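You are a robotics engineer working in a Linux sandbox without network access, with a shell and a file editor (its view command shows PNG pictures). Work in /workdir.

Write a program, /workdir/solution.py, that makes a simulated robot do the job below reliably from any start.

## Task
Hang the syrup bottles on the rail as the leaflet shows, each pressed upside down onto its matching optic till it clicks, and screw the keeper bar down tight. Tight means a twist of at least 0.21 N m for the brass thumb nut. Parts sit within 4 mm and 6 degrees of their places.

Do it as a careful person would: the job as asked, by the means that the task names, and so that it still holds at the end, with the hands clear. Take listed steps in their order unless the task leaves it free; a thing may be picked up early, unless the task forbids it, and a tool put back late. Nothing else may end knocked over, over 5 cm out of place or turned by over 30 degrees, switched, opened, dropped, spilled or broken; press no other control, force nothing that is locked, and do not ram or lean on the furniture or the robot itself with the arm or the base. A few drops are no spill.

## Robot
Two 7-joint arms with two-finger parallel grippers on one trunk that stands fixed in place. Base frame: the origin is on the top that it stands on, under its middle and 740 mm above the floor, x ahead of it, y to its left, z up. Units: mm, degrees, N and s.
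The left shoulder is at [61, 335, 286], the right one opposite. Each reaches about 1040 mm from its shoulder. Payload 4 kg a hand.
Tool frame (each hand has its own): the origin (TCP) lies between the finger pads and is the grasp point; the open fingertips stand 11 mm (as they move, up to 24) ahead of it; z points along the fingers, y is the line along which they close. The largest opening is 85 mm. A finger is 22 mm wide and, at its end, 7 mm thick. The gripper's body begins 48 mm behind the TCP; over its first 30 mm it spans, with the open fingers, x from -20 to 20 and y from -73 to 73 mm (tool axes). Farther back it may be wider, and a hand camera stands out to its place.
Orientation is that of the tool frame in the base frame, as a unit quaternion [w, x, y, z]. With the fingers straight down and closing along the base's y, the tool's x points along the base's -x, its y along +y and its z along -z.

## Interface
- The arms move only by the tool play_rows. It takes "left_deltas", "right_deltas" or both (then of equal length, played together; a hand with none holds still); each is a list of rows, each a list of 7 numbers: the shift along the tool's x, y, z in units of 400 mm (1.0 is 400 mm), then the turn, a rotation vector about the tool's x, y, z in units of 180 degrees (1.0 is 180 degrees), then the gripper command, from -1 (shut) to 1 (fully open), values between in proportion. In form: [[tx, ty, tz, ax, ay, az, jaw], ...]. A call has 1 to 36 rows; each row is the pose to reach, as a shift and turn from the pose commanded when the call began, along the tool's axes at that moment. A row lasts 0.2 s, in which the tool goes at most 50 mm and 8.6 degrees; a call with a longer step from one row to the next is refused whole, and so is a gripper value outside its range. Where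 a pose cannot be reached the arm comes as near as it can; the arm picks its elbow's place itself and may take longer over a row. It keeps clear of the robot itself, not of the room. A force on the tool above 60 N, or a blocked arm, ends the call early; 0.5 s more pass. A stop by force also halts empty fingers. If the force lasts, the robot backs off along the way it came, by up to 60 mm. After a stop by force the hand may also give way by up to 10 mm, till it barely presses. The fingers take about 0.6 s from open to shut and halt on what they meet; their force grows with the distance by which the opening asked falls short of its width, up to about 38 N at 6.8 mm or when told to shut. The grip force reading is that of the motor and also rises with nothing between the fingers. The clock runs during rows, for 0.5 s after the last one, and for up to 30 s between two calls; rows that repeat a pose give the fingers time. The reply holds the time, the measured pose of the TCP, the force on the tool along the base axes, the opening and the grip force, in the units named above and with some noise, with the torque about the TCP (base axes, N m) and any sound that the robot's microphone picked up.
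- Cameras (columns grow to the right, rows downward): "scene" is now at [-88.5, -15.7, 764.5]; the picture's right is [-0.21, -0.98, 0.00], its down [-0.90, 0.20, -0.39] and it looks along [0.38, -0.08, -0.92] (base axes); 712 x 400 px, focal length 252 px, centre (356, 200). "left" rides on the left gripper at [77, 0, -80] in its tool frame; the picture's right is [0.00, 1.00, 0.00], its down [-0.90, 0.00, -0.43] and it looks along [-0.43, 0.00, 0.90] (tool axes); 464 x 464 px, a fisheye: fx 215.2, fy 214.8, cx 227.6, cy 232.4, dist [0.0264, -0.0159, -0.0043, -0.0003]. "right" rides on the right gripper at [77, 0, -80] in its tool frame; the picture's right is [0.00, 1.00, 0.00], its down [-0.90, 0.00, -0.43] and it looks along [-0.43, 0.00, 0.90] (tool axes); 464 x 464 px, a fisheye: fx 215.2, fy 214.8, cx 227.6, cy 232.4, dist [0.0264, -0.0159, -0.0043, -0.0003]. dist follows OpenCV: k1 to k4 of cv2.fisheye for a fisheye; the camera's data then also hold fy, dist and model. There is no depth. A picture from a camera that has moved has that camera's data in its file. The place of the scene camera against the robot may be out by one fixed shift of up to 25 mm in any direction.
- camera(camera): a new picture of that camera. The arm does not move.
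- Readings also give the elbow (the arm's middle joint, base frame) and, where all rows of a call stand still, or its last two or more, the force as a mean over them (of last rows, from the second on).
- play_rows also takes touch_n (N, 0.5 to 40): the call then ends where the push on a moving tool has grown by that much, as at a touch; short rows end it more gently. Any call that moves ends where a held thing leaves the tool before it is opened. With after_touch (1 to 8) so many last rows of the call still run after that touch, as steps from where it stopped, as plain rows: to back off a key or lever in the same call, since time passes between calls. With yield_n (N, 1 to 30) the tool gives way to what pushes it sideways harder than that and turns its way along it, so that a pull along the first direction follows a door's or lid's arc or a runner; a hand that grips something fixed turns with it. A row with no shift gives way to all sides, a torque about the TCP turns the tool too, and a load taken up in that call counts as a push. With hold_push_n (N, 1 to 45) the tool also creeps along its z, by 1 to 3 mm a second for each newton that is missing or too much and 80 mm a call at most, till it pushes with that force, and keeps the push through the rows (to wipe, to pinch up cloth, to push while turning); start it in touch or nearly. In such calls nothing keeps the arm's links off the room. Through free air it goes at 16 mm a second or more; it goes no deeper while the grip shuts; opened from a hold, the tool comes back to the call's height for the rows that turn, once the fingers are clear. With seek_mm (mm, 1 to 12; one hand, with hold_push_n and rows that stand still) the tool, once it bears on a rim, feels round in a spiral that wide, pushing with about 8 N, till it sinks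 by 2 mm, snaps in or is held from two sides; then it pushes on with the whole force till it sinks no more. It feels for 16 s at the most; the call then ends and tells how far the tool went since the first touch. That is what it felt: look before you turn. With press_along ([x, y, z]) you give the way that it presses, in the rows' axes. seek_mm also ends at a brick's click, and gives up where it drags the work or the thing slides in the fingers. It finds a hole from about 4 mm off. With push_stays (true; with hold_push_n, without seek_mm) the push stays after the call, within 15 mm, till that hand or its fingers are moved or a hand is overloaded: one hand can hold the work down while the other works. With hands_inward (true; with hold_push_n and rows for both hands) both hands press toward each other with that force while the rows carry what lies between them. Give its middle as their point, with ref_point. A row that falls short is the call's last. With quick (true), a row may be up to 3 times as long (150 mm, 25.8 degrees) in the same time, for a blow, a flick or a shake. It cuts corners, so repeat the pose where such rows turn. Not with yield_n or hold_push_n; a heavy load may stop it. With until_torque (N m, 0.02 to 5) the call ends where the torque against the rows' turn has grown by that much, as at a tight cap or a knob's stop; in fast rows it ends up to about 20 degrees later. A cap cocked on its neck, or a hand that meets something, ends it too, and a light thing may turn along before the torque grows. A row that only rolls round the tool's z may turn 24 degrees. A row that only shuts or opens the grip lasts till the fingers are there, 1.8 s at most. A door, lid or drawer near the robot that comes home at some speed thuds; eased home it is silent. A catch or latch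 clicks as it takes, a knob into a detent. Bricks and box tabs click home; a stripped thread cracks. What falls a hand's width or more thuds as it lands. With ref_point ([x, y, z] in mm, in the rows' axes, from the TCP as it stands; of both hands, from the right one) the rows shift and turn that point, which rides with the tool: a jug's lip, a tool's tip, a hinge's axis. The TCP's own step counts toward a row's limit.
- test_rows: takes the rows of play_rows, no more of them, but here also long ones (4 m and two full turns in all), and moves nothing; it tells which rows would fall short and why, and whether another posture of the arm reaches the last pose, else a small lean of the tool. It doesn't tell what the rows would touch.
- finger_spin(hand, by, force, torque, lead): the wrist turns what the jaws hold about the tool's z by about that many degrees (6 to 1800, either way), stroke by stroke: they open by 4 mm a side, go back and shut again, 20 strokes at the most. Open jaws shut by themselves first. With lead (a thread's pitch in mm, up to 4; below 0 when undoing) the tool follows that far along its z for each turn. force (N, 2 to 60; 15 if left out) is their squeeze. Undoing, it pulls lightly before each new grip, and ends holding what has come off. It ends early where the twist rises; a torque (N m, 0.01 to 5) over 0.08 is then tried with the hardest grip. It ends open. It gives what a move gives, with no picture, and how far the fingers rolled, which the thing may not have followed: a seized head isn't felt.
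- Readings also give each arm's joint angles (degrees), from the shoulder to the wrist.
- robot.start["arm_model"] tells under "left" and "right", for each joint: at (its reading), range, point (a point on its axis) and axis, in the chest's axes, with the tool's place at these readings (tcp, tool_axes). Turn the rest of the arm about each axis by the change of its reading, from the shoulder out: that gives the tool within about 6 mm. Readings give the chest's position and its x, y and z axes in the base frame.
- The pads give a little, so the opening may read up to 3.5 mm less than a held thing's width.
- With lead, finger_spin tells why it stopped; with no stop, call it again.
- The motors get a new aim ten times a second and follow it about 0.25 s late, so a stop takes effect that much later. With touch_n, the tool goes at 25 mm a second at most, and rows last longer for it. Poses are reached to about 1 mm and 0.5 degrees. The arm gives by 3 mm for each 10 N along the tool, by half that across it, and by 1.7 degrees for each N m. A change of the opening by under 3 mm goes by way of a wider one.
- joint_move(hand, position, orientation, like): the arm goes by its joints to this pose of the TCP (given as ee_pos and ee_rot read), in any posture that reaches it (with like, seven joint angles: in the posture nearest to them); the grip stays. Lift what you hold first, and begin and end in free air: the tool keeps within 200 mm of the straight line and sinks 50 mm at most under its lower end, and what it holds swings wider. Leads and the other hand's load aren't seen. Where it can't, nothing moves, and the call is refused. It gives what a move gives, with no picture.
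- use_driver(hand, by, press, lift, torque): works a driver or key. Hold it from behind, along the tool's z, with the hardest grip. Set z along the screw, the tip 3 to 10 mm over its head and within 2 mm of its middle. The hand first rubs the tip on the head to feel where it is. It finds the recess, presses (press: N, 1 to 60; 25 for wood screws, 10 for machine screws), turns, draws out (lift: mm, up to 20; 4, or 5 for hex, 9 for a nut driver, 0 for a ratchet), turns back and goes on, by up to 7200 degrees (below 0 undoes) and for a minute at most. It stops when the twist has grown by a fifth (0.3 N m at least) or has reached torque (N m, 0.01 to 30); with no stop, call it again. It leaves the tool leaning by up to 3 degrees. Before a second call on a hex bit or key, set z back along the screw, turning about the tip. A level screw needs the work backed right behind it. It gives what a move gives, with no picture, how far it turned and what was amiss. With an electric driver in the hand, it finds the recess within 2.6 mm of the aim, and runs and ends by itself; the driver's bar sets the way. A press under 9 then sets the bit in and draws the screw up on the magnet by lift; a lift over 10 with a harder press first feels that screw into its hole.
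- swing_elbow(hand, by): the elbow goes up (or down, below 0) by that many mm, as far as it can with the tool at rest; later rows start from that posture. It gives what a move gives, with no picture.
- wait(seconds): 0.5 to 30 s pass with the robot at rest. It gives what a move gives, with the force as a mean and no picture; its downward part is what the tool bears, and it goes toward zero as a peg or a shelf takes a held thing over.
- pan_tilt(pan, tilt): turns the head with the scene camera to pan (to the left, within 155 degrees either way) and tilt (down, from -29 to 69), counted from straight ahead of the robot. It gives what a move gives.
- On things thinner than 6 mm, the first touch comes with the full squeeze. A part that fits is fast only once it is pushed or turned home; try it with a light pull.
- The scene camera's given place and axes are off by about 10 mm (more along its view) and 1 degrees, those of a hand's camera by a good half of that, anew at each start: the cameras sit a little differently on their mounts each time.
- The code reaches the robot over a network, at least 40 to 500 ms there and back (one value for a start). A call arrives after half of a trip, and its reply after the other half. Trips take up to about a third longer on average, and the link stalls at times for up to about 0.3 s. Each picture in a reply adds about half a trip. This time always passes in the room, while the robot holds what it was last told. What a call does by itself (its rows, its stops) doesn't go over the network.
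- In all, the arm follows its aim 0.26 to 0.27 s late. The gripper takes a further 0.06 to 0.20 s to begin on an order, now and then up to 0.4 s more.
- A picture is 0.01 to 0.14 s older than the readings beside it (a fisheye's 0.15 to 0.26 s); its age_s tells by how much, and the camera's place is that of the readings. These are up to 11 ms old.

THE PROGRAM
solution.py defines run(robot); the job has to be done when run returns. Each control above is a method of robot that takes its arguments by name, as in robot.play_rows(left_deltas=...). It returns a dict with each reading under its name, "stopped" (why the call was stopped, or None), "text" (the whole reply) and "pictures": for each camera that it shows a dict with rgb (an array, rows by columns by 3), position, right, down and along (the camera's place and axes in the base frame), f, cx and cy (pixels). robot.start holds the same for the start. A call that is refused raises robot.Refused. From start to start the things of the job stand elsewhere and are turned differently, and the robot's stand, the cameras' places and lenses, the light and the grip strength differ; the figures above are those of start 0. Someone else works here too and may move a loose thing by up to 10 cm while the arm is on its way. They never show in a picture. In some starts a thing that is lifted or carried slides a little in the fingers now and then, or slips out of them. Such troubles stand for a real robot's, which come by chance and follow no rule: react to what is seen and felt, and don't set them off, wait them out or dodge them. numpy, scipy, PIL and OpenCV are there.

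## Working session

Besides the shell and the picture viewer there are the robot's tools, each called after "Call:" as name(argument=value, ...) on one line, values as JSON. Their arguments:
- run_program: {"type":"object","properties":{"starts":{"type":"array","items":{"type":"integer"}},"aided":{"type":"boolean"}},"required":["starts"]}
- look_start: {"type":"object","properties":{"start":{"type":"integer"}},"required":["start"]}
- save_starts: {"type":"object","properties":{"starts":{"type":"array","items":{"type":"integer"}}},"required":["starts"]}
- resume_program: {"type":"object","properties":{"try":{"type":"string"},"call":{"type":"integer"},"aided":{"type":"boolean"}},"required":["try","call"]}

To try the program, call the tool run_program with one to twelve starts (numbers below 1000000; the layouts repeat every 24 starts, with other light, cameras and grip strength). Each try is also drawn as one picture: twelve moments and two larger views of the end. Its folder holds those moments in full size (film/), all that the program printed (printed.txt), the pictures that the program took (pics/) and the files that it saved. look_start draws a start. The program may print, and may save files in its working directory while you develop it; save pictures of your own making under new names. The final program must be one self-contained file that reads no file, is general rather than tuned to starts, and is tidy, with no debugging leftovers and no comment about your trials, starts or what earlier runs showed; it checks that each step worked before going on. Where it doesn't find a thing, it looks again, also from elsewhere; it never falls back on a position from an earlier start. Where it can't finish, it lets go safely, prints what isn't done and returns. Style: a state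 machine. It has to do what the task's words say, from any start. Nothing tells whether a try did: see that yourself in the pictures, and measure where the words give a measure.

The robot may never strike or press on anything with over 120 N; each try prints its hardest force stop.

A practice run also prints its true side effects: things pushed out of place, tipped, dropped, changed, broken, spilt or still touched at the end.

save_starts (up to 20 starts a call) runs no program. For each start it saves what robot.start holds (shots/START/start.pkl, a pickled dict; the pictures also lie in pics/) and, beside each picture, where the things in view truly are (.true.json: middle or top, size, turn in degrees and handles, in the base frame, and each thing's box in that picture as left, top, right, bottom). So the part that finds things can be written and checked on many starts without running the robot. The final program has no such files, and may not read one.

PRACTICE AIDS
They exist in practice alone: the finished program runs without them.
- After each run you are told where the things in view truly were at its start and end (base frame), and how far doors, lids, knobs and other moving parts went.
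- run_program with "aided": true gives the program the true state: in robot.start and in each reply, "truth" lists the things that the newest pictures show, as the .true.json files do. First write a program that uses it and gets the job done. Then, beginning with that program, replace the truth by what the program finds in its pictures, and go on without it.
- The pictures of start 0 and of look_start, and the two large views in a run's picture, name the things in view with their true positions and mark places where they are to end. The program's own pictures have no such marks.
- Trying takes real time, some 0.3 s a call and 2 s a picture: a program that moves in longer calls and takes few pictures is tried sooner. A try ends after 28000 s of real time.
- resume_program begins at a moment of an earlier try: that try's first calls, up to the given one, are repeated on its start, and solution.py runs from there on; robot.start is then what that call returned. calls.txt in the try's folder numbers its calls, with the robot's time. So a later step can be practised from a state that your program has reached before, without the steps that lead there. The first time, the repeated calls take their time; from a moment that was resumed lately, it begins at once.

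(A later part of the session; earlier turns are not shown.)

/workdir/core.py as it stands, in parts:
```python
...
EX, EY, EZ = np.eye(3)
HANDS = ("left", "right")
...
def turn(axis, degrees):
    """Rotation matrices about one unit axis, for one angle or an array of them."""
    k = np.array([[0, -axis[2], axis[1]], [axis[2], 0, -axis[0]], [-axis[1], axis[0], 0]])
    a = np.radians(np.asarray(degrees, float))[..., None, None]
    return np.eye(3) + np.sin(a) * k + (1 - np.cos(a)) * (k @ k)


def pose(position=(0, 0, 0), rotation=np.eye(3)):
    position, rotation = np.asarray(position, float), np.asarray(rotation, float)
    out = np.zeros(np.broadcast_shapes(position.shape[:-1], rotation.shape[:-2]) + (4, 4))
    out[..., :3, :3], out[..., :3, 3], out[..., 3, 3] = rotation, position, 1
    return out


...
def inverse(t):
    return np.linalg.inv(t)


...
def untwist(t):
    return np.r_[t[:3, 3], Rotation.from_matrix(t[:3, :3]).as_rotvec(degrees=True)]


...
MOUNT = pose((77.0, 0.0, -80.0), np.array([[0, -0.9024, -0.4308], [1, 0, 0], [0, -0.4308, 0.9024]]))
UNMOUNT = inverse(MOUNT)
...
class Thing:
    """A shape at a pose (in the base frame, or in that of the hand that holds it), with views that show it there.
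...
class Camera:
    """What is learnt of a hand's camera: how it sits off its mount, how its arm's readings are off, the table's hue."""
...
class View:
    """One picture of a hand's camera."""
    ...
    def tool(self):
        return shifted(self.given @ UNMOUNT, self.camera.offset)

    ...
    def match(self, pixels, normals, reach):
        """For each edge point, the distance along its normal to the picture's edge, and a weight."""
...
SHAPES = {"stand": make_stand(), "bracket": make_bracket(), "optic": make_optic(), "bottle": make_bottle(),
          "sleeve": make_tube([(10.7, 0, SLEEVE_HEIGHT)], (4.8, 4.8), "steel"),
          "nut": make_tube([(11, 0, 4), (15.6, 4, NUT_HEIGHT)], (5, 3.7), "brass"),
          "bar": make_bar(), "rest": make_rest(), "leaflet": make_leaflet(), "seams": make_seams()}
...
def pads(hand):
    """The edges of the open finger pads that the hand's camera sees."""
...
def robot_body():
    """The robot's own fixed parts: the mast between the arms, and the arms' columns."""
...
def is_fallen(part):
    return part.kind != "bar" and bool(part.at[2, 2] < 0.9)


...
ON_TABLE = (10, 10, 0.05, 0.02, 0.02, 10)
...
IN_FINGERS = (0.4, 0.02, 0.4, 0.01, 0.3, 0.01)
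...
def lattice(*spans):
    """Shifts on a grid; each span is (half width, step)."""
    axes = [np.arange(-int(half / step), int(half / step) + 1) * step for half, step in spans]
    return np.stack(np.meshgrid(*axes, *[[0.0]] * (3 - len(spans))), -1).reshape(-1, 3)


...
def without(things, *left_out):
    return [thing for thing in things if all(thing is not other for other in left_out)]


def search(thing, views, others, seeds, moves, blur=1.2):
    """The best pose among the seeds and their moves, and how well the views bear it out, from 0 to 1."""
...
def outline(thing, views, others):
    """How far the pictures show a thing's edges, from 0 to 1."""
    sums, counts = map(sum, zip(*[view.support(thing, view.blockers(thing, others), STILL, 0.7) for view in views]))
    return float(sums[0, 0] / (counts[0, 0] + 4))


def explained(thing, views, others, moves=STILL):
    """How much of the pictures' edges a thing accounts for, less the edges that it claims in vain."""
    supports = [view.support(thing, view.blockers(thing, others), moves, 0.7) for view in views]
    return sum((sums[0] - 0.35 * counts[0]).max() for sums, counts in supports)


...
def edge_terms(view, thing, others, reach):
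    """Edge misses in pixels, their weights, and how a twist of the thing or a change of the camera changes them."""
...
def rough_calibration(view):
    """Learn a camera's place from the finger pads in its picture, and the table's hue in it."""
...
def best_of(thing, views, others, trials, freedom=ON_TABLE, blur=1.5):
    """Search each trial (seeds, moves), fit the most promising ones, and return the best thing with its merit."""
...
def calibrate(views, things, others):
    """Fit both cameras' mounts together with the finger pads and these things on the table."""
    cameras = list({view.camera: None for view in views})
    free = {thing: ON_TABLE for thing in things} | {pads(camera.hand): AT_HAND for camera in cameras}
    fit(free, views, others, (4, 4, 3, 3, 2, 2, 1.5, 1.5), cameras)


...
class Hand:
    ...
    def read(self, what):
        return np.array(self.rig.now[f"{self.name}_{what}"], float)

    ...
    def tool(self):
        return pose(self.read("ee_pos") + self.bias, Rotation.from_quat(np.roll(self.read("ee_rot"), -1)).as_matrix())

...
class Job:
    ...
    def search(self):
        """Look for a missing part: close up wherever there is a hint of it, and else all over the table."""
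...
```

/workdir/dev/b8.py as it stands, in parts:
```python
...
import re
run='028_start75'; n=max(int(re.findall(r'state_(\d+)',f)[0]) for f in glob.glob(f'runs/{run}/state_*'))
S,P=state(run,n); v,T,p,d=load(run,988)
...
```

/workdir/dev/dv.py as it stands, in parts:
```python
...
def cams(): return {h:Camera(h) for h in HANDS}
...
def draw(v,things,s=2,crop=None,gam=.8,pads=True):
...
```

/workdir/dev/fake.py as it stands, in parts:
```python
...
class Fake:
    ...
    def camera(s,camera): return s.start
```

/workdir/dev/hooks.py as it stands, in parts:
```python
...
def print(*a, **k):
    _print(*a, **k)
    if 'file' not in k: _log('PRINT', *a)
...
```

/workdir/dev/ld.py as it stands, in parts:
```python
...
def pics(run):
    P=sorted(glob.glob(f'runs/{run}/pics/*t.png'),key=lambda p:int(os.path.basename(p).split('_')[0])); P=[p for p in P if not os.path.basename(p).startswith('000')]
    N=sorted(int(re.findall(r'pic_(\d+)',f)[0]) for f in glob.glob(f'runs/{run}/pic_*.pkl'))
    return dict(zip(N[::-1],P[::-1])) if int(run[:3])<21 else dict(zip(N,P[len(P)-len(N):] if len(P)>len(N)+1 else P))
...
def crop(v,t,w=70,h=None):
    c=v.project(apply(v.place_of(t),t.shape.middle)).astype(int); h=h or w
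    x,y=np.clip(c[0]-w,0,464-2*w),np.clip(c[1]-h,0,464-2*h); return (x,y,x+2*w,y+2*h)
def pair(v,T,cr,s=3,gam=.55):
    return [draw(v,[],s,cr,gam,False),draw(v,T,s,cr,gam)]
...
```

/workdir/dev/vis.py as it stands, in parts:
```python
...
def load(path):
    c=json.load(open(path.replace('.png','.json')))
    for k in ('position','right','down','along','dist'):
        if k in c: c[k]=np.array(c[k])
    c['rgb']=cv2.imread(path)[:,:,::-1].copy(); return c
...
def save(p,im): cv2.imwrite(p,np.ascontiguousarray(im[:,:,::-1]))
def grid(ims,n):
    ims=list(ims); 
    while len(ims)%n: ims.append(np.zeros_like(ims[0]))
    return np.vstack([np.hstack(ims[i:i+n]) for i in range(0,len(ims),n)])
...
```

View /workdir/v/a.png

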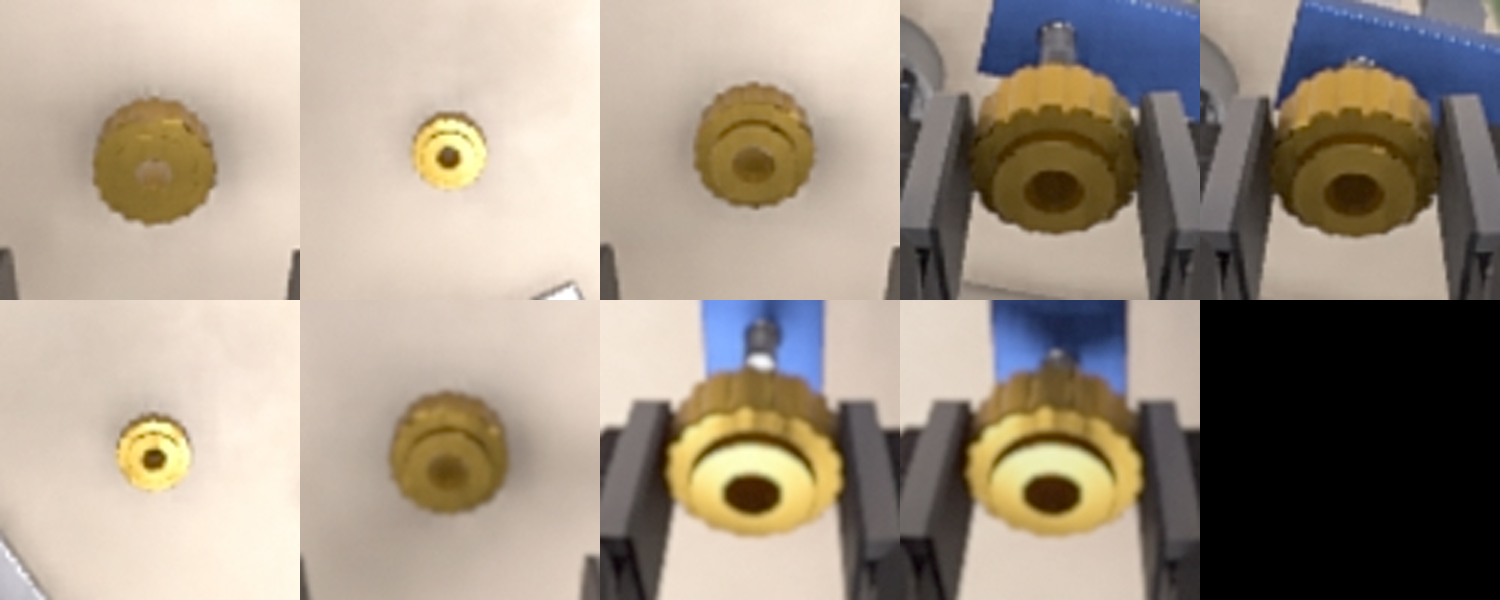

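```bash
cd /workdir; export OMP_NUM_THREADS=1 OPENBLAS_NUM_THREADS=1; grep -n "OVERTURNED\|^LYING" src/*.py | head; cat > dev/n2.py <<'EOF'
from dev.ld import *
def nutpics(run):
    L=open(f'runs/{run}/log.txt').read().split('\n')
    for a,b in zip(L,L[1:]):
        m=re.match(r'\s+#(\d+) pic',a)
        if m and re.match(r'\s+follow_(part|held) nut',b): yield int(m[1]),b.split()[0][7:]
if __name__=='__main__':
  for run in sorted(os.listdir('runs')):
    if run[:3] not in('030','024'): continue
    out=[]
    for n,k in list(nutpics(run)):
        try: v,T,p,d=load(run,n)
        except Exception: continue
        if p is None: continue
        O=without(T,p); R=[]
        for at in (p.at,p.at@pose((18 if abs(p.at[2,2])>.7 or p.hand else 22)*EZ,turn(EX,180))):
            if p.hand: f,m=best_of(p,[v],O,[([at],lattice((3,1),(0,1),(3,1)))],IN_FINGERS)
            else: f,m=best_of(p,[v],O,[([at],lattice((6,1.5),(6,1.5)))],ON_TABLE)
            R.append((m,outline(f,[v],O),explained(f,[v],O)))
        out.append('%d%s%s m%+.2f e%+.0f/%.0f'%(n,k[0],'L' if not p.hand and is_fallen(p) else '',R[1][0]-R[0][0],R[1][2]-R[0][2],R[0][2]))
    print(run,' | '.join(out),flush=True)
EOF
timeout 500 python -m dev.n2
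```

```text
src/d_parts.py:190:LYING, OVERTURNED = turn(EY, 90), turn(EY, 180)
src/d_parts.py:192:    "bracket": [*LYING @ turn(EZ, [0, 90, 180, 270]), OVERTURNED],
src/d_parts.py:194:    "bottle": [LYING], "sleeve": [LYING], "nut": [LYING, OVERTURNED], "bar": []}.items()}
024_start78 
024_start79 
024_start80 
024_start82 
024_start83 
024_start84 
024_start85 
024_start86 
030_start87 548p m-0.11 e-20/44 | 557h m-0.11 e-11/36 | 560h m-0.11 e-13/38 | 588p m-0.11 e-11/59 | 596h m-0.15 e-9/40 | 599h m-0.14 e-9/37
030_start88 652p m-0.11 e-18/47 | 661h m-0.11 e-11/29 | 664h m-0.13 e-16/30 | 689p m-0.04 e-19/35 | 698h m-0.11 e-13/39 | 701h m-0.12 e-15/41
030_start89 771p m-0.10 e-11/52 | 781h m-0.14 e-12/58 | 784h m-0.14 e-14/55 | 812p m-0.08 e-4/57 | 821h m-0.10 e-19/26 | 836p m-0.09 e-22/41 | 859p m+0.01 e+21/41 | 867h m+0.09 e+37/25 | 870h m+0.08 e+36/25 | 882h m+0.10 e+41/15 | 889h m+0.12 e+42/33 | 911p m-0.00 e+18/43 | 920h m+0.08 e+41/46 | 923h m+0.09 e+42/42 | 961p m+0.09 e+40/41 | 975h m+0.09 e+18/-0 | 977h m+0.01 e+26/30 | 983h m+0.11 e+48/18 | 1004p m-0.02 e+11/41 | 1013h m+0.10 e+46/30 | 1016h m+0.11 e+47/29 | 1032h m+0.08 e+31/23 | 1036h m+0.11 e+37/22 | 1039h m+0.10 e+36/25 | 1050h m+0.11 e+37/22 | 1056h m+0.06 e+28/23 | 1079p m-0.03 e+4/30 | 1092h m+0.02 e+6/35 | 1102p m-0.05 e+10/51 | 1111h m+0.09 e+41/28 | 1114h m+0.09 e+40/27 | 1133h m+0.06 e+36/27 | 1137h m+0.08 e+38/26 | 1140h m+0.08 e+38/25 | 1152h m+0.08 e+38/25 | 1160h m+0.05 e+28/20 | 1182p m-0.03 e+13/42 | 1191h m+0.08 e+41/38 | 1194h m+0.09 e+41/35 | 1211h m+0.08 e+32/23 | 1215h m+0.08 e+35/24 | 1218h m+0.10 e+35/24 | 1229h m+0.09 e+37/24 | 1234h m+0.10 e+43/26 | 1256p m+0.02 e+24/51 | 1265h m+0.11 e+24/16 | 1279p m-0.03 e+13/47 | 1288h m+0.08 e+44/29 | 1291h m+0.09 e+47/27 | 1310h m+0.07 e+39/30 |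 1314h m+0.08 e+38/31 | 1317h m+0.08 e+41/30 | 1329h m+0.08 e+40/31 | 1337h m+0.02 e+22/25 | 1358p m-0.04 e+11/46 | 1367h m+0.10 e+44/43 | 1370h m+0.10 e+43/41 | 1389h m+0.12 e+42/16 | 1393h m+0.13 e+38/21 | 1396h m+0.10 e+38/19 | 1407h m+0.10 e+38/20 | 1413h m+0.10 e+39/22 | 1436p m-0.04 e+8/42 | 1456pL m+0.16 e+15/7 | 1593p m-0.01 e-15/-3 | 1707pL m-0.05 e-13/33 | 1717h m-0.23 e-25/13 | 1737pL m-0.22 e-47/49 | 1748h m-0.14 e-30/38 | 1766p m-0.07 e-19/45 | 1774h m-0.13 e-13/39 | 1777h m-0.11 e-10/39
030_start90 
030_start91 670p m-0.09 e-19/32 | 678h m-0.14 e-10/36 | 681h m-0.16 e-3/41 | 706p m-0.12 e-12/54 | 717h m-0.12 e-7/47 | 720h m-0.13 e-14/47
030_start92 968p m-0.10 e-6/55 | 978h m-0.13 e-11/46 | 981h m-0.13 e-7/48 | 1010p m-0.18 e-30/46 | 1021h m-0.23 e-42/39 | 1032p m-0.09 e-17/42 | 1062p m-0.10 e-24/40 | 1080p m-0.10 e-16/43 | 1089h m-0.13 e-11/45 | 1092h m-0.12 e-7/45
030_start93 634p m-0.12 e-14/51 | 644h m-0.12 e-10/49 | 647h m-0.12 e-10/50 | 668p m-0.11 e-17/48 | 676h m-0.19 e-37/44 | 685p m-0.09 e-25/35 | 695h m-0.13 e-18/45 | 698h m-0.13 e-13/48
030_start95 591p m-0.11 e-14/51 | 600h m-0.12 e-7/50 | 603h m-0.11 e-9/46 | 627p m-0.07 e-26/37 | 646p m-0.13 e-20/48 | 654h m-0.17 e-22/35 | 663p m-0.11 e-19/49 | 672h m-0.12 e-7/51 | 675h m-0.13 e-10/50
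```

```bash
cd /workdir; export OMP_NUM_THREADS=1 OPENBLAS_NUM_THREADS=1; ls runs/030_start90/pics | head -12; cat dev/dv.py | head -40; cat > dev/c1.py <<'EOF'
from dev.ld import *
ims=[]
for run in ('030_start90','030_start95','030_start92'):
    N=sorted(pics(run)); 
    for n in N[:6]:
        v,T,p,d=load(run,n)
        if v.hand=='left': break
    print(run,n,'rough',untwist(v.camera.mount))
    ims.append(draw(v,[pads('left')],3,(60,190,400,330),.6))
    s=pickle.load(open(sorted(glob.glob(f'runs/{run}/state_*.pkl'))[0],'rb'))['cams']['left']; v.camera.mount=s[0]; print(untwist(s[0]),s[2])
    ims.append(draw(v,[pads('left')],3,(60,190,400,330),.6))
V.save('v/b.png',V.grid(ims,2))
EOF
python -m dev.c1
```

```text
000_left.json
000_left.png
000_right.json
000_right.png
000_scene.json
000_scene.png
008_right.json
008_right.png
013_right.json
013_right.png
021_right.json
021_right.png
from core import *
import dev.vis as V, glob, json, time, pickle
np.set_printoptions(suppress=True,precision=2,linewidth=170)
def cams(): return {h:Camera(h) for h in HANDS}
def lv(p,C,w=85.3):
    h='left' if 'left' in p else 'right'
    return View(V.load(p),C[h],gripper(h,w))
def draw(v,things,s=2,crop=None,gam=.8,pads=True):
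    im=(255*(v.rgb/255)**gam).astype(np.uint8); x0,y0,x1,y1=crop or (0,0,464,464)
    im=np.ascontiguousarray(V.up(im[y0:y1,x0:x1],s))
    for t in list(things):
        if t.hand not in (None,v.hand) or not len(t.shape.points): continue
        _,px,_=v.edges(t,v.blockers(t,things),2000)
        for p in (px-[x0,y0]+.5)*s-.5:
            cv2.circle(im,(int(round(p[0]*16)),int(round(p[1]*16))),int(4+4*min(s,2)),(0,255,255) if t.kind!='gripper' else (255,0,255),-1,cv2.LINE_AA,4)
    return im
030_start90 25 rough [  3.34   2.53 -14.51  -0.08   0.16  -0.34]
[  3.97   3.3  -15.98   0.11   0.05  -0.33] [-0.03  0.62  2.42]
030_start95 26 rough [  3.05   5.65 -14.62  -0.15   0.07  -0.2 ]
[  3.94   5.71 -15.5   -0.12  -0.1   -0.27] [ 0.51 -0.47  1.97]
030_start92 25 rough [  0.76   5.13 -11.46   0.31   0.13  -0.18]
[  1.52   5.87 -11.51   0.56  -0.05  -0.09] [-0.56  0.17  0.3 ]
```

View /workdir/v/b.png

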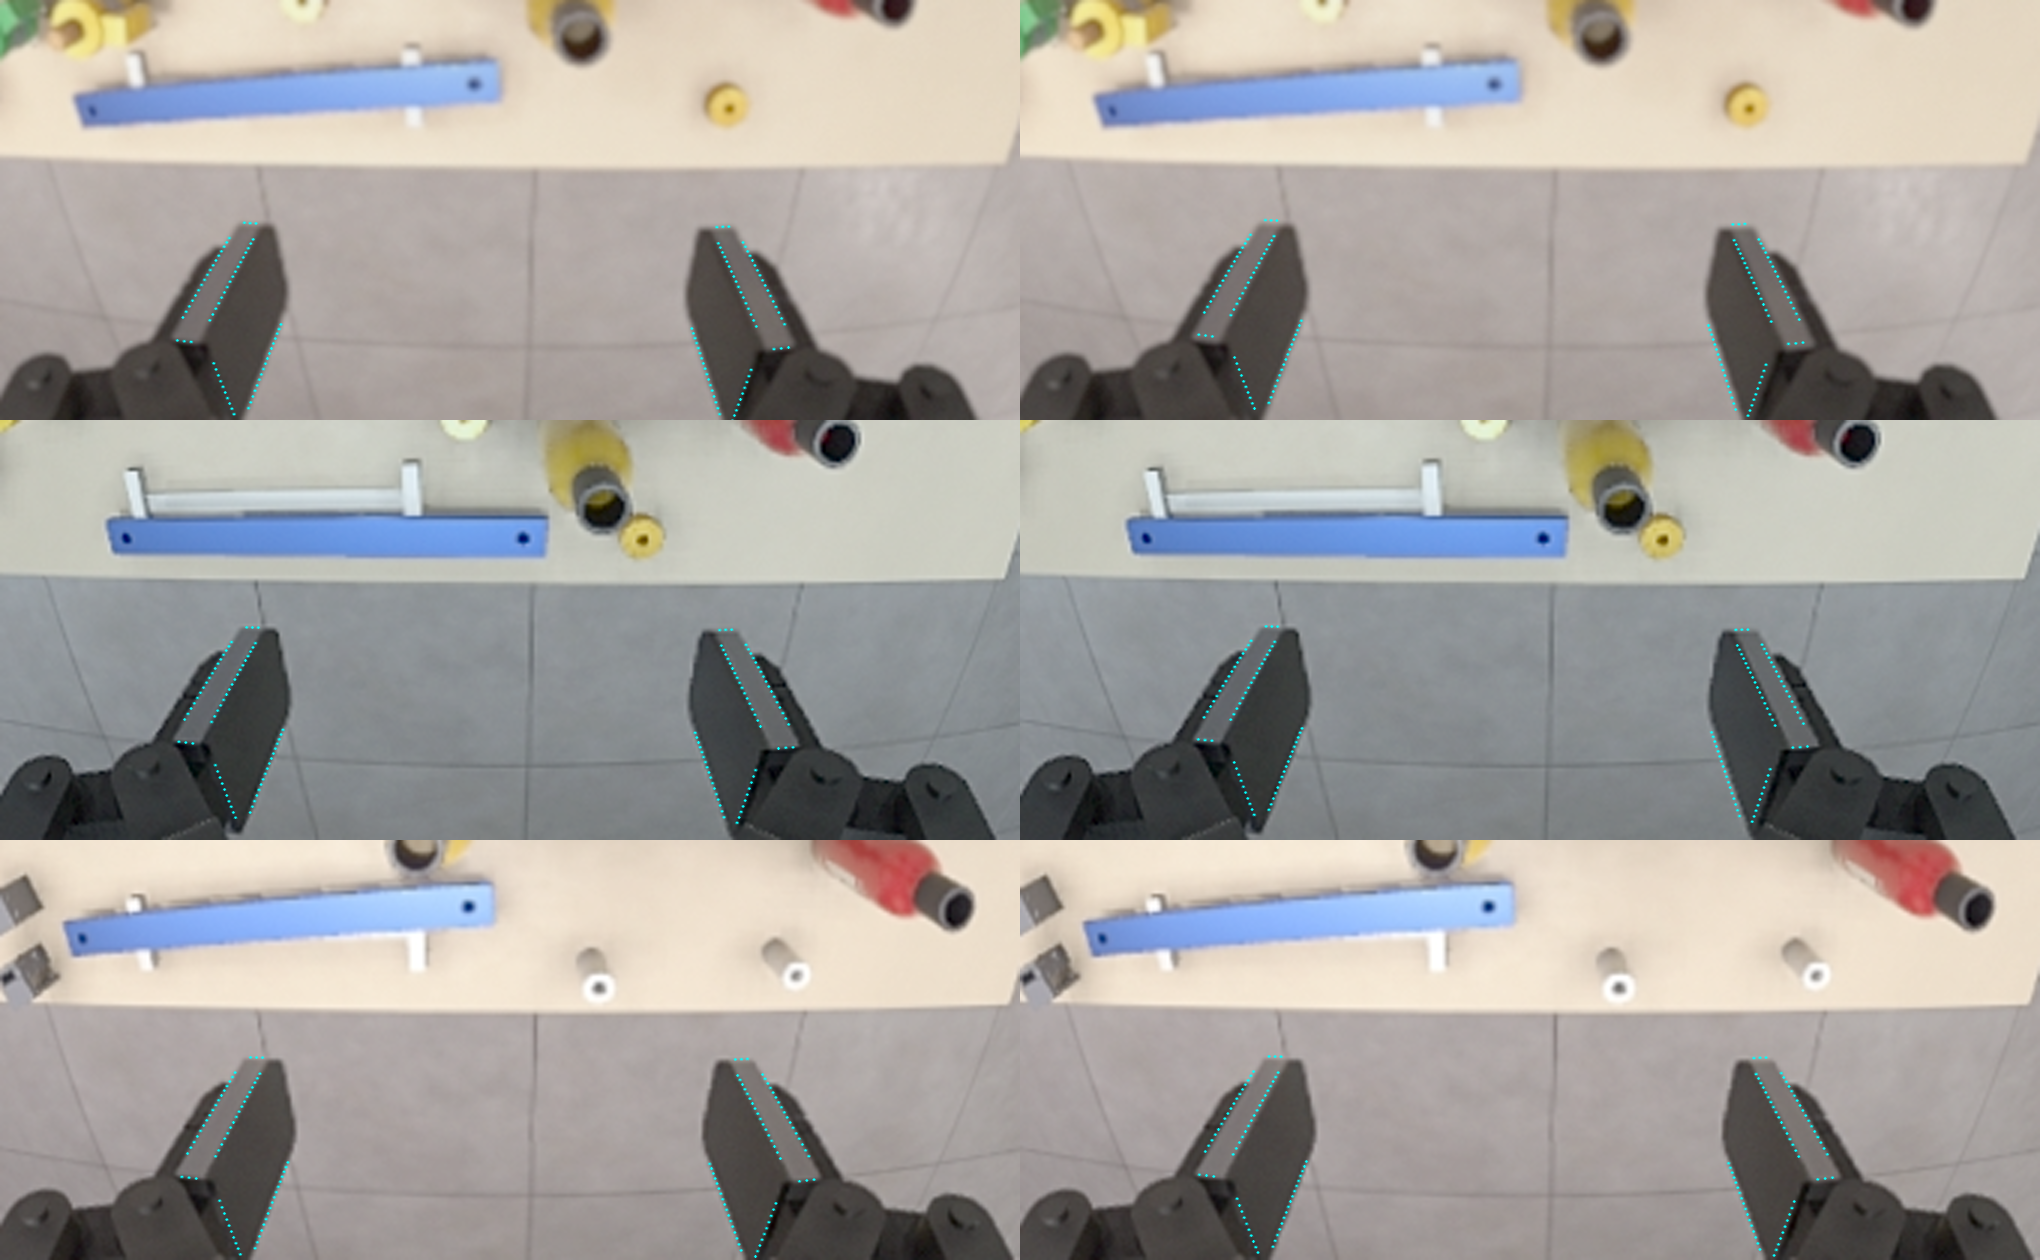

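```bash
cd /workdir; export OMP_NUM_THREADS=1 OPENBLAS_NUM_THREADS=1; cat > dev/c2.py <<'EOF'
from dev.ld import *
import sys
def setup(run):
    C=cams(); P=sorted(glob.glob(f'runs/{run}/pics/*t.png'),key=lambda p:int(os.path.basename(p).split('_')[0]))[:8]
    views=[lv(p,C) for p in P]
    for v in views[:2]: rough_calibration(v)
    s=sorted(glob.glob(f'runs/{run}/state_*.pkl'),key=lambda f:int(re.findall(r'state_(\d+)',f)[0]))[0]
    T=[Thing(k,SHAPES[k],at,c) for k,at,c in pickle.load(open(s,'rb'))['things']]
    return C,views,T
if __name__=='__main__':
  for run in sys.argv[1:]:
    C,views,T=setup(run); O=robot_body()+T; U=[t for t in T if t.kind not in('bar','rest','leaflet')]
    print(run,untwist(C['left'].mount),untwist(C['right'].mount))
    for i in range(3):
        calibrate(views,U,O); print('  ',untwist(C['left'].mount),C['left'].offset,untwist(C['right'].mount),C['right'].offset)
    for v in views:
        if v.hand=='left':
            out=[]
            for t in U+[pads('left')]:
                m,w,_,bc=edge_terms(v,t,O,1.5)
                if w.sum()>5: out.append('%s %.0f/%d %.2f g%+.1f'%(t.kind[:3],w.sum(),len(w),np.sqrt(w@m**2/w.sum()),bc[:,8]@(w*m)))
            print(v.tool[:3,3],' | '.join(out))
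EOF
python -m dev.c2 030_start90 030_start95; sed -n 1,28p runs/030_start90/log.txt | cut -c1-120
```

```text
030_start90 [  3.34   2.53 -14.51  -0.08   0.16  -0.34] [-0.09  2.97 -2.07  0.22  0.22  0.21]
   [  3.98   3.27 -15.94   0.11   0.04  -0.33] [-0.02  0.62  2.42] [ 0.2   3.15 -1.94  0.26  0.16  0.36] [ 0.02 -0.62 -0.28]
   [  3.96   3.34 -16.06   0.11   0.05  -0.33] [-0.03  0.62  2.39] [ 0.2   3.15 -1.94  0.26  0.16  0.36] [ 0.03 -0.62 -0.28]
   [  3.96   3.34 -16.07   0.11   0.05  -0.33] [-0.03  0.62  2.38] [ 0.2   3.16 -1.94  0.26  0.16  0.36] [ 0.03 -0.62 -0.28]
[460.   -46.14 375.61] sta 220/466 0.38 g-2.0 | bot 119/250 0.39 g+0.1 | bot 53/147 0.49 g+0.3 | bot 127/289 0.42 g+0.4 | opt 158/268 0.29 g+1.6 | opt 168/287 0.29 g-0.4 | opt 95/204 0.38 g-0.8 | bra 126/244 0.34 g+1.0 | bra 104/187 0.32 g-0.8 | nut 44/132 0.53 g+0.5 | nut 44/132 0.53 g+0.5 | sle 100/149 0.26 g-0.7 | sle 91/148 0.29 g+0.2 | pad 42/134 0.53 g+0.0
[312.77 -70.04 332.28] sta 219/526 0.43 g+0.3 | bot 111/296 0.46 g+1.2 | bot 65/143 0.40 g+0.5 | bot 131/273 0.38 g+1.1 | opt 153/279 0.32 g+1.8 | opt 155/270 0.30 g+1.7 | opt 123/246 0.33 g+2.2 | bra 54/111 0.38 g+0.7 | bra 97/238 0.43 g+1.6 | bra 51/114 0.37 g-0.4 | nut 70/133 0.36 g+1.1 | nut 45/133 0.53 g+0.8 | sle 97/149 0.28 g+0.1 | sle 92/149 0.30 g+0.2 | pad 41/134 0.55 g+0.0
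[292.44 210.02 332.35] sta 181/466 0.46 g+0.2 | bot 120/274 0.41 g+0.6 | bot 133/283 0.39 g+1.1 | bot 59/240 0.60 g+0.3 | opt 123/246 0.36 g+1.6 | bra 15/17 0.12 g+0.1 | bra 125/232 0.34 g+1.1 | nut 67/133 0.37 g+1.1 | nut 70/134 0.34 g+2.4 | sle 99/149 0.27 g-0.5 | sle 80/149 0.34 g+0.6 | pad 40/134 0.57 g+0.0
[200.14  92.44 336.7 ] sta 127/351 0.49 g+0.6 | bot 54/185 0.54 g+0.2 | bot 111/244 0.38 g+0.7 | bot 90/257 0.48 g+0.6 | bra 128/231 0.29 g+0.8 | nut 81/133 0.30 g-1.2 | nut 55/133 0.45 g-0.4 | sle 104/132 0.20 g+0.8 | pad 39/134 0.58 g+0.0
030_start95 [  3.05   5.65 -14.62  -0.15   0.07  -0.2 ] [-5.63  0.76 -8.59  0.29  0.19  0.15]
   [  3.94   5.71 -15.5   -0.12  -0.1   -0.27] [ 0.51 -0.48  1.98] [-5.24  0.69 -8.3   0.16  0.19  0.2 ] [-0.51  0.48 -0.46]
   [  3.93   5.71 -15.5   -0.12  -0.1   -0.27] [ 0.52 -0.47  1.97] [-5.24  0.69 -8.3   0.16  0.19  0.21] [-0.52  0.47 -0.46]
   [  3.93   5.71 -15.5   -0.12  -0.1   -0.27] [ 0.52 -0.47  1.97] [-5.24  0.68 -8.3   0.16  0.19  0.21] [-0.52  0.47 -0.46]
[377.77  -5.93 459.82] sta 295/623 0.39 g-0.1 | bot 92/235 0.47 g-0.1 | bot 38/92 0.45 g+0.1 | bot 44/121 0.48 g+0.2 | opt 179/304 0.31 g+2.2 | opt 174/253 0.25 g+0.3 | opt 160/270 0.30 g+1.7 | bra 146/243 0.28 g+0.4 | bra 40/117 0.50 g-0.1 | bra 152/187 0.18 g+0.2 | nut 49/114 0.43 g+0.2 | nut 62/113 0.34 g-0.1 | sle 108/149 0.23 g-0.6 | sle 90/148 0.30 g+0.4 | pad 32/134 0.65 g+0.0
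[311.68 -69.48 333.33] sta 233/526 0.41 g-0.1 | bot 146/271 0.33 g+1.2 | bot 126/235 0.35 g+0.5 | bot 114/253 0.40 g+1.1 | opt 132/248 0.33 g+3.6 | opt 157/252 0.29 g+3.7 | opt 88/167 0.35 g+2.4 | bra 150/243 0.29 g+1.0 | bra 67/128 0.34 g+0.1 | bra 92/114 0.18 g+1.1 | nut 77/121 0.28 g+0.5 | nut 49/113 0.43 g+0.4 | sle 117/149 0.20 g-0.1 | sle 111/148 0.22 g+0.4 | pad 34/134 0.62 g+0.0
[291.32 210.79 333.77] sta 208/475 0.42 g+0.0 | bot 159/279 0.32 g+0.3 | bot 146/274 0.35 g+0.2 | bot 127/262 0.38 g-0.3 | opt 34/50 0.26 g+1.3 | bra 24/36 0.26 g+0.3 | bra 157/229 0.23 g-0.2 | nut 93/133 0.25 g+0.7 | nut 79/133 0.31 g+0.6 | sle 125/149 0.16 g-0.2 | sle 62/88 0.18 g-0.1 | pad 36/134 0.62 g+0.0
[200.03  92.47 338.4 ] sta 146/350 0.44 g+1.2 | bot 52/119 0.35 g-0.6 | bot 105/240 0.41 g+0.2 | bot 104/236 0.40 g-0.4 | bra 69/127 0.32 g-0.8 | nut 72/133 0.35 g-1.8 | nut 74/133 0.33 g+0.2 | sle 17/31 0.33 g+0.5 | sle 82/148 0.32 g-0.9 | pad 33/134 0.65 g+0.0
survey #0 t=0 cpu=0 wall=54:17
   #6 pic right
   #10 pic right
   #15 pic right
   #25 pic left
   #29 pic left
   #33 pic left
   label green bottle -113.7 0.47
   find green bottle 0.59 [137.4  65.4  76. ] z [ 0.  0. 10.]
   label yellow bottle -70.9 0.55
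   find yellow bottle 0.65 [319.3 -31.4  76. ] z [ 0.  0. 10.]
   label red bottle -101.1 0.71
   find red bottle 0.64 [293.7 126.1  76. ] z [ 0.  0. 10.]
   find green optic 0.66 [ 325.7 -434.    51.5] z [ 0.  0. 10.]
   find yellow optic 0.69 [ 329.1 -338.7   51.5] z [ 0.  0. 10.]
   find red optic 0.76 [ 349.1 -638.8   51.5] z [ 0.  0. 10.]
   find bar 0.70 [ 402.3 -242.3   12.3] z [3.2 0.2 9.5]
   find bracket 0.67 [ 196.  -620.8   21. ] z [ 0.  0. 10.]
   find bracket 0.67 [ 396.5 -543.5   21. ] z [ 0.  0. 10.]
   find bracket 0.67 [ 274.9 -103.8   21. ] z [ 0.  0. 10.]
   find nut 0.69 [407.9  94.2   9. ] z [ 0.  0. 10.]
   find nut 0.58 [ 331.6 -201.8    9. ] z [ 0.  0. 10.]
   find sleeve 0.67 [ 269.  -252.5   22.5] z [ 0.  0. 10.]
   find sleeve 0.68 [ 250.7 -321.5   22.5] z [ 0.  0. 10.]
search #33 t=80 cpu=18 wall=56:20
choose #33 t=80 cpu=18 wall=56:20
approach #33 t=80 cpu=19 wall=56:21 bracket right right bracket z [-7.7  0.  -6.4]
   #42 pic right
```

Call:
save_starts(starts=[90,95,76,81,92])

```text
shots/90: start.pkl, pics/000_scene.true.json, pics/000_right.true.json, pics/000_left.true.json
shots/95: start.pkl, pics/000_scene.true.json, pics/000_right.true.json, pics/000_left.true.json
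shots/76: start.pkl, pics/000_scene.true.json, pics/000_right.true.json, pics/000_left.true.json
shots/81: start.pkl, pics/000_scene.true.json, pics/000_right.true.json, pics/000_left.true.json
shots/92: start.pkl, pics/000_scene.true.json, pics/000_right.true.json, pics/000_left.true.json
```

```bash
cd /workdir; export OMP_NUM_THREADS=1 OPENBLAS_NUM_THREADS=1; cat > dev/c3.py <<'EOF'
from dev.dv import *
for f in sorted(glob.glob('shots/*/start.pkl'),key=lambda f:int(f.split('/')[1]))[-22:]:
    s=pickle.load(open(f,'rb')); out=[]
    for h in HANDS:
        tool=pose(s[h+'_ee_pos'],Rotation.from_quat(np.roll(s[h+'_ee_rot'],-1)).as_matrix())
        v=View(s['pictures'][h],Camera(h),None); out.append(untwist(inverse(tool@MOUNT)@v.given))
    print(f.split('/')[1],*out)
print(s['left_ee_pos'],s['left_ee_rot'],{k:v for k,v in s['pictures']['left'].items() if k!='rgb'})
EOF
python -m dev.c3; grep -n "MOUNT\|\.bias\|\.given" src/*.py | cut -c1-150
```

```text
7 [-0.3  -0.44  0.46  0.01 -0.   -0.05] [ 0.4   0.4  -0.37  0.02  0.02 -0.01]
8 [-0.1   0.77  0.25  0.02 -0.02 -0.02] [ 0.2  -0.41 -0.53  0.02 -0.02 -0.02]
9 [ 0.14  0.94  0.12  0.02 -0.06  0.03] [ 0.1   0.03 -0.98  0.04 -0.11  0.01]
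10 [ 0.6   0.09  0.04 -0.04  0.05  0.05] [-0.4   0.22 -0.45 -0.06  0.04  0.06]
11 [ 0.8  -0.59 -0.39  0.09 -0.01 -0.02] [-0.4   0.57 -0.73  0.06 -0.02 -0.03]
12 [-0.6  -0.32 -0.26  0.01 -0.02  0.1 ] [ 0.8   0.75 -0.42  0.03  0.    0.09]
13 [-0.4   0.4  -0.14  0.04  0.   -0.04] [ 0.4  -0.15 -0.62  0.05  0.02 -0.06]
14 [ 0.04 -0.64 -0.75 -0.04  0.03 -0.06] [ 0.2   0.84 -0.37 -0.02 -0.05 -0.05]
15 [-0.6  -0.41 -0.53  0.    0.04  0.  ] [ 0.5   0.84 -0.37 -0.02  0.04  0.02]
16 [ 0.9   0.05  0.13 -0.02  0.01 -0.06] [-0.5   0.31 -0.41 -0.02  0.02 -0.06]
17 [ 0.74 -0.19 -0.53 -0.    0.06 -0.04] [-0.2   0.8  -0.28  0.04  0.01 -0.03]
18 [-0.4   0.99  0.25  0.01 -0.05 -0.02] [ 0.2  -0.46 -0.89  0.   -0.04 -0.01]
19 [ 0.6  -0.77 -0.48  0.1  -0.05 -0.02] [-0.1   0.57 -0.5   0.08 -0.03 -0.01]
20 [ 0.34  0.86  0.3  -0.06  0.13  0.01] [-0.3   0.12 -0.94 -0.04  0.06 -0.01]
21 [ 0.1   0.85  0.07  0.01  0.01 -0.  ] [-0.1  -0.15 -0.85  0.    0.04 -0.02]
22 [-0.4  -0.   -0.22 -0.03  0.02  0.05] [ 0.65  0.17 -0.59 -0.03  0.04 -0.  ]
23 [ 0.    1.04  0.38  0.08 -0.    0.08] [-0.2  -0.24 -0.67  0.12 -0.    0.07]
76 [ 0.5  -0.62  0.15  0.03  0.01 -0.01] [-0.2   1.05 -0.44  0.08  0.01  0.01]
81 [ 0.6  -0.32 -0.49  0.05  0.06  0.03] [-0.5   0.9   0.21  0.06  0.09  0.02]
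90 [-0.8   0.15  5.72  0.05 -0.04 -0.01] [ 0.4   0.7  -0.77  0.06 -0.04 -0.02]
92 [-0.3   0.81  0.39 -0.02  0.08  0.  ] [ 0.   -0.33 -0.71 -0.03  0.09  0.  ]
95 [ 0.7  -0.39  3.14  0.04  0.    0.11] [-0.3   0.75 -0.42  0.02  0.02  0.15]
[376.3, -6.1, 460.9] [0.0, 0.0, 1.0, 0.0] {'position': array([300.3,  -5.4, 537.9]), 'right': array([0., 1., 0.]), 'down': array([ 0.9 , -0.  ,  0.43]), 'along': array([ 0.43,  0.  , -0.9 ]), 'f': 215.2, 'cx': 227.6, 'cy': 232.4, 'fy': 214.8, 'dist': array([ 0.03, -0.02, -0.  , -0.  ]), 'model': 'fisheye', 'age_s': 0.216}
src/c_view.py:1:MOUNT = pose((77.0, 0.0, -80.0), np.array([[0, -0.9024, -0.4308], [1, 0, 0], [0, -0.4308, 0.9024]]))
src/c_view.py:2:UNMOUNT = inverse(MOUNT)
src/c_view.py:60:        self.given = pose(picture["position"], Rotation.from_matrix(axes).as_matrix())
src/c_view.py:68:        return shifted(self.given @ self.camera.mount, self.camera.offset)
src/c_view.py:72:        return shifted(self.given @ UNMOUNT, self.camera.offset)
src/i_find.py:12:    view.camera.mount = pose(-at[:3, 3] @ MOUNT[:3, :3])
src/i_find.py:326:    across, upward = np.cross(EY, part.middle - MOUNT[:3, 3]), view.tool[2, :3] * [1, 0, 1]
src/m_rig.py:18:        self.bias = np.zeros(3)
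src/m_rig.py:38:        return pose(self.read("ee_pos") + self.bias, Rotation.from_quat(np.roll(self.read("ee_rot"), -1)).as_matrix())
src/m_rig.py:53:        self.bias = view.tool[:3, 3] - self.read("ee_pos")
src/n_pilot.py:105:        outward = -(turns @ MOUNT)[:, :3, 2]
src/n_pilot.py:106:        tools = shifted(turns, point + distance * outward - (turns @ MOUNT)[:, :3, 3])
src/n_pilot.py:108:        eyes = (tools @ MOUNT)[:, :3, 3]
```

```bash
cd /workdir; export OMP_NUM_THREADS=1 OPENBLAS_NUM_THREADS=1; cat > dev/c4.py <<'EOF'
from dev.ld import *
for run in ('030_start87','030_start91'):
    L=open(f'runs/{run}/log.txt').read().split('\n')
    for i,l in enumerate(L):
        if l.startswith('approach'): cur=re.sub(r'.*wall=\S+ ','',l)
        m=re.search(r"hold_push_n': (\d+)\} pos \[(.*?)\] F \[(.*?)\]",l)
        if m: last=np.array(m[2].split(),float); F=m[3]; n=m[1]
        if l.startswith('release') and 'proud' in L[i-1]:
            m=re.match(r'\s+#(\d+) pic',L[i+1])
            if m:
                v=load(run,int(m[1]))[0]; t=v.given@UNMOUNT; print(run,cur,n,F,'off',t[:3,3]+60*t[:3,2]-last)
            else:
                z=np.array(re.search(r'z \[(.*)\]',cur)[1].split(),float)/10; p=np.array(re.search(r'pos \[(.*?)\]',L[i+3])[1].split(),float)
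                print(run,cur,n,F,'ALARM off',p+120*z-last, 'or', p+60*z-60*EZ-last)
EOF
python -m dev.c4; ./lg 030_start88 380 520 190 | grep -v "seated\|touch_n: 5" | head -90
```

```text
030_start87 bracket right right bracket z [-7.7 -0.  -6.4] 15  3.4 -0.8 14.7 off [-1.44 -0.15 -4.49]
030_start87 bracket right middle bracket z [-6.4 -0.  -7.7] 15  0.9  0.1 14.8 off [-1.76  0.85 -3.63]
030_start87 bracket left left bracket z [ -0.  -0. -10.] 15  0.1  7.9 15.8 ALARM off [-0.9  0.  -6.8] or [-0.9  0.  -6.8]
030_start87 red optic right red optic z [-5.  -0.  -8.7] 12  0.2  0.3 10.8 off [-0.35  0.5  -3.44]
030_start87 green optic right green optic z [-7.1 -0.  -7.1] 12  6.2  2.1 11.  off [-3.27 -2.29 -3.83]
030_start87 yellow optic right yellow optic z [-7.1 -0.  -7.1] 12  3.2 -0.9 10.3 off [ 0.21  1.32 -4.57]
030_start87 red bottle left red bottle z [-7.5 -6.4  1.8] 15  4.1  2.  12.5 ALARM off [ -2.6   1.4 -12.1] or [ 42.4  39.8 -82.9]
030_start87 yellow bottle left yellow bottle z [-7.5 -6.4  1.8] 15  0.6  3.5 11.6 ALARM off [-1.4 -0.5 -8.6] or [ 43.6  37.9 -79.4]
030_start87 green bottle left green bottle z [-9.4 -3.4  0.8] 15  3.8  0.  11.8 off [-1.57 -0.55 -5.6 ]
030_start87 sleeve right right sleeve z [ -0.  -0. -10.] 10 -2.5  1.1  7.9 off [ 0.56 -0.39 -0.65]
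030_start87 sleeve right left sleeve z [ -0.  -0. -10.] 10 -1.2 -1.7 10.4 off [-0.39 -1.46 -2.38]
030_start87 bar right bar z [ -0.  -0. -10.] 8 -2.1 -0.9  6.9 off [-1.54 -1.49 -2.73]
030_start91 bracket right right bracket z [-7.7 -0.  -6.4] 15 -1.7 -1.1 13.9 off [ 3.09 -1.29 -4.49]
030_start91 bracket left middle bracket z [  0.  -0. -10.] 15  1.5  5.4 14.6 ALARM off [ 0.3  0.6 -8.9] or [ 0.3  0.6 -8.9]
030_start91 bracket left left bracket z [  0.  -0. -10.] 15 -1.2  3.4 13.  ALARM off [ 2.9  0.2 -5.7] or [ 2.9  0.2 -5.7]
030_start91 red optic right red optic z [-7.1 -0.  -7.1] 12  3.3 -0.4  9.8 off [-0.71 -1.   -1.21]
030_start91 green optic right green optic z [-7.1 -0.  -7.1] 12  3.4  1.  11.4 off [-2.65 -1.47 -4.04]
030_start91 yellow optic right yellow optic z [-7.1 -0.  -7.1] 12 -0.2 -2.7 13.2 off [ 2.02  0.7  -1.42]
030_start91 red bottle left red bottle z [-6.3 -7.6  1.7] 15  2.1  5.2 12.5 ALARM off [ -1.9   0.1 -12.4] or [ 35.9  45.7 -82.6]
030_start91 yellow bottle left yellow bottle z [-7.5 -6.4  1.8] 15  2.9  0.9 12.8 ALARM off [-2.5  0.3 -9.2] or [ 42.5  38.7 -80. ]
030_start91 green bottle left green bottle z [-9.4 -3.4  0.8] 15  1.8  2.8 11.3 off [-2.8   0.16 -6.83]
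030_start91 sleeve right right sleeve z [  0.  -0. -10.] 10 -2.5 -2.   8.2 off [ 0.79  0.85 -2.54]
030_start91 sleeve left left sleeve z [  0.  -0. -10.] 10 -0.2  2.9  9.3 off [-0.71  2.94 -5.48]
030_start91 bar right bar z [  0.  -0. -10.] 8  0.5 -2.7  7.4 off [-1.36 -1.51 -2.84]
 #381 pic left
 sight: move [-0.6 -1.5 -45.] seat off [0.1 -0.2 0.3] in hand [-0.1 0. -1.5 -0. -0. 0.] home [207.1 -327.3 166.]
 #384 pic left
 sight: move [-2. 0.1 -31.3] seat off [0.4 0.3 0.4] in hand [0. 0. -2. 0. -0.1 0.] home [207.2 -327.2 166.]
 #392 {touch_n: 4} pos [207.8 -327.2 166.9] F [0. -0.2 -0.1] w 48.9 | 11 : TOUCH |
 #393 {push: 15} pos [207.8 -327.5 165.] F [1. 2.6 12.5] w 48.9  heard: snap
 proud -1.0 off [0.6 -0.3] tool [1. 0.7 -0.3]
PRINT Trouble: the left hand was stopped: it cannot get there.
 #396 {touch_n: 8} pos [283.3 -234.7 147.5] F [-0.4 0.4 0.2] w 73.5 
 #404 pic right
approach #404 t=794 yellow bottle left None z [0. 0. -10.]
 #411 pic left
 follow_part yellow bottle 0.59 change [-0.5 -0.1 -0. -0. 0. -0.]
 label yellow bottle -96.3 0.00
 find yellow bottle 0.59 [358.3 -12.7 76.] z [0. 0. 10.]
carry #415 t=815
 #419 pic left
 #421 {touch_n: 3} pos [379.6 20. 182.] F [0.3 -0.7 0.1] w 0.0 | 2 : the held thing left the tool |
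PRINT Trouble: the yellow bottle did not come to stand on the table.
PRINT The yellow bottle has left the fingers.
 #423 {touch_n: 8} pos [379.2 19.9 242.6] F [-0.4 -0.8 0.3] w 21.9 
 #427 pic left
 label yellow bottle 8.0 0.00
 find yellow bottle 0.30 [206.1 -240. 190.9] z [-0.5 0. -10.]
 #430 pic left
 label yellow bottle -214.1 0.00
 find yellow bottle 0.69 [380.9 16.5 76.] z [0. 0. 10.]
 #434 pic left
 label yellow bottle -9.0 0.00
 find yellow bottle 0.64 [379.6 20.7 76.] z [0. 0. 10.]
read_label #434 t=851
 #437 pic left
 follow_part yellow bottle 0.60 change [-0.2 -0.8 0. 0. 0. 0.]
 label yellow bottle 33.0 0.42
 #440 pic left
 follow_part yellow bottle 0.67 change [-0.1 -0. 0. 0. 0. -0.]
 label yellow bottle 31.0 1.33
approach #440 t=862 yellow bottle left yellow bottle z [-7.5 -6.4 1.8]
 #447 pic left
 follow_part yellow bottle 0.67 change [0.3 -0.2 0. 0. 0. -0.]
carry #451 t=884
 #457 pic left
 sight: move [1. 0.6 -38.4] seat off [0.4 0.8 0.3] in hand [6.2 0. -0.7 0. 0.2 0.] home [209.6 -237.7 189.8]
 #460 pic left
 sight: move [-1.8 0.1 -32.1] seat off [0.5 1.1 0.2] in hand [6.2 0. -0.6 0. 0.2 0.] home [210. -237.3 189.6]
 #468 {touch_n: 4} pos [210. -237.7 189.9] F [-1.2 0.5 -3.4] w 48.9 | 11 : TOUCH | heard: snap
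 #469 {push: 15} pos [210.9 -238.3 188.9] F [3.2 4.1 12.6] w 48.9 
 proud -0.7 off [0.9 -1.] tool [0.6 1.4 -0.2]
PRINT Trouble: the left hand was stopped: it cannot get there.
 #472 {touch_n: 8} pos [299.4 -162.2 157.7] F [-0.3 -0.3 0.] w 73.2 
 #477 pic left
approach #477 t=925 green bottle right None z [0. 0. -10.]
 #486 pic right
 follow_part green bottle 0.56 change [-0.1 -1.1 -0. -0. 0. 0.]
 label green bottle -90.4 0.00
 find green bottle 0.56 [140.8 53.4 76.] z [0. 0. 10.]
carry #490 t=955
 #493 pic right
 #495 {touch_n: 3} pos [159.3 101.3 147.5] F [0.2 -0.7 -3.2] w 26.9 | 11 : TOUCH |
 #499 pic right
 follow_part green bottle 0.57 change [-3.4 -0.2 0. 0. 0. 0.]
 label green bottle -102.2 0.01
 find green bottle 0.53 [155.9 97.8 76.] z [0. 0. 10.]
read_label #499 t=966
 #503 pic right
 follow_part green bottle 0.68 change [3.4 0.6 0. 0. 0. -0.]
 label green bottle -60.0 1.76
 #506 pic right
 follow_part green bottle 0.64 change [0.2 -0.2 0. 0. 0. -0.]
 label green bottle -60.0 1.01
approach #506 t=979 green bottle left green bottle z [-9.4 -3.4 0.8]
 #514 pic left
 follow_part green bottle 0.61 change [0. 0.1 0. 0. 0. -0.]
carry #518 t=1002
```

```bash
cd /workdir; export OMP_NUM_THREADS=1 OPENBLAS_NUM_THREADS=1; grep -n "def make_bottle" -A24 src/d_parts.py; cat > dev/c5.py <<'EOF'
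from dev.ld import *
ims=[]
for n in (437,440,447,457,460,477):
    v,T,p,d=load('030_start88',n)
    p=[t for t in T if str(t)=='yellow bottle'][0]
    if n<447: p=[t for t in load('030_start88',447)[1] if str(t)=='yellow bottle'][0]
    w=60 if n in(437,440,477) else 120
    ims+=pair(v,[p],crop(v,p,w),360//w//2*1 if False else (3 if w==60 else 1.5),.8) if w==60 else [cv2.resize(i,(360,360),interpolation=cv2.INTER_AREA) for i in pair(v,[p],crop(v,p,w),2,.8)]
V.save('v/a.png',V.grid(ims,4))
EOF
python -m dev.c5
```

```text
108:def make_bottle():
109-    s = Shape(3.0)
110-    s.lathe([(24.4, 2), (24.4, 96), (21.8, 107), (14.5, 121)])
111-    s.ring(24, 1.5)
112-    s.spacing = 2.0
113-    s.lathe([(13.1, 121), (13.1, BOTTLE_HEIGHT)])
114-    for radius, z in ((13.1, 122.5), (13.1, BOTTLE_HEIGHT), (10, BOTTLE_HEIGHT)):
115-        s.ring(radius, z)
116-    for z in (21.3, 80.5):
117-        s.ring(24.4, z, arc=(-LABEL_ARC, LABEL_ARC))
118-    for a in np.radians([-LABEL_ARC, LABEL_ARC]):
119-        s.line(*[(24.4 * np.cos(a), 24.4 * np.sin(a), z) for z in (21.3, 80.5)])
120-    s.paint_round("own", 24.4, [10, 88])
121-    s.paint_round("own", 19.2, [112])
122-    s.paint_round("dark", 13.1, [130, 142], range(0, 360, 45))
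123-    return s
124-
125-
126-def make_tube(steps, bores, tone):
127-    """A tube; steps lists (radius, foot, top) upward, and bores holds the hole's radius at both ends."""
128-    s = Shape(1.5)
129-    for radius, foot, top in steps:
130-        s.lathe([(radius, foot), (radius, top)])
131-        s.ring(radius, foot)
132-        s.ring(radius, top)
```

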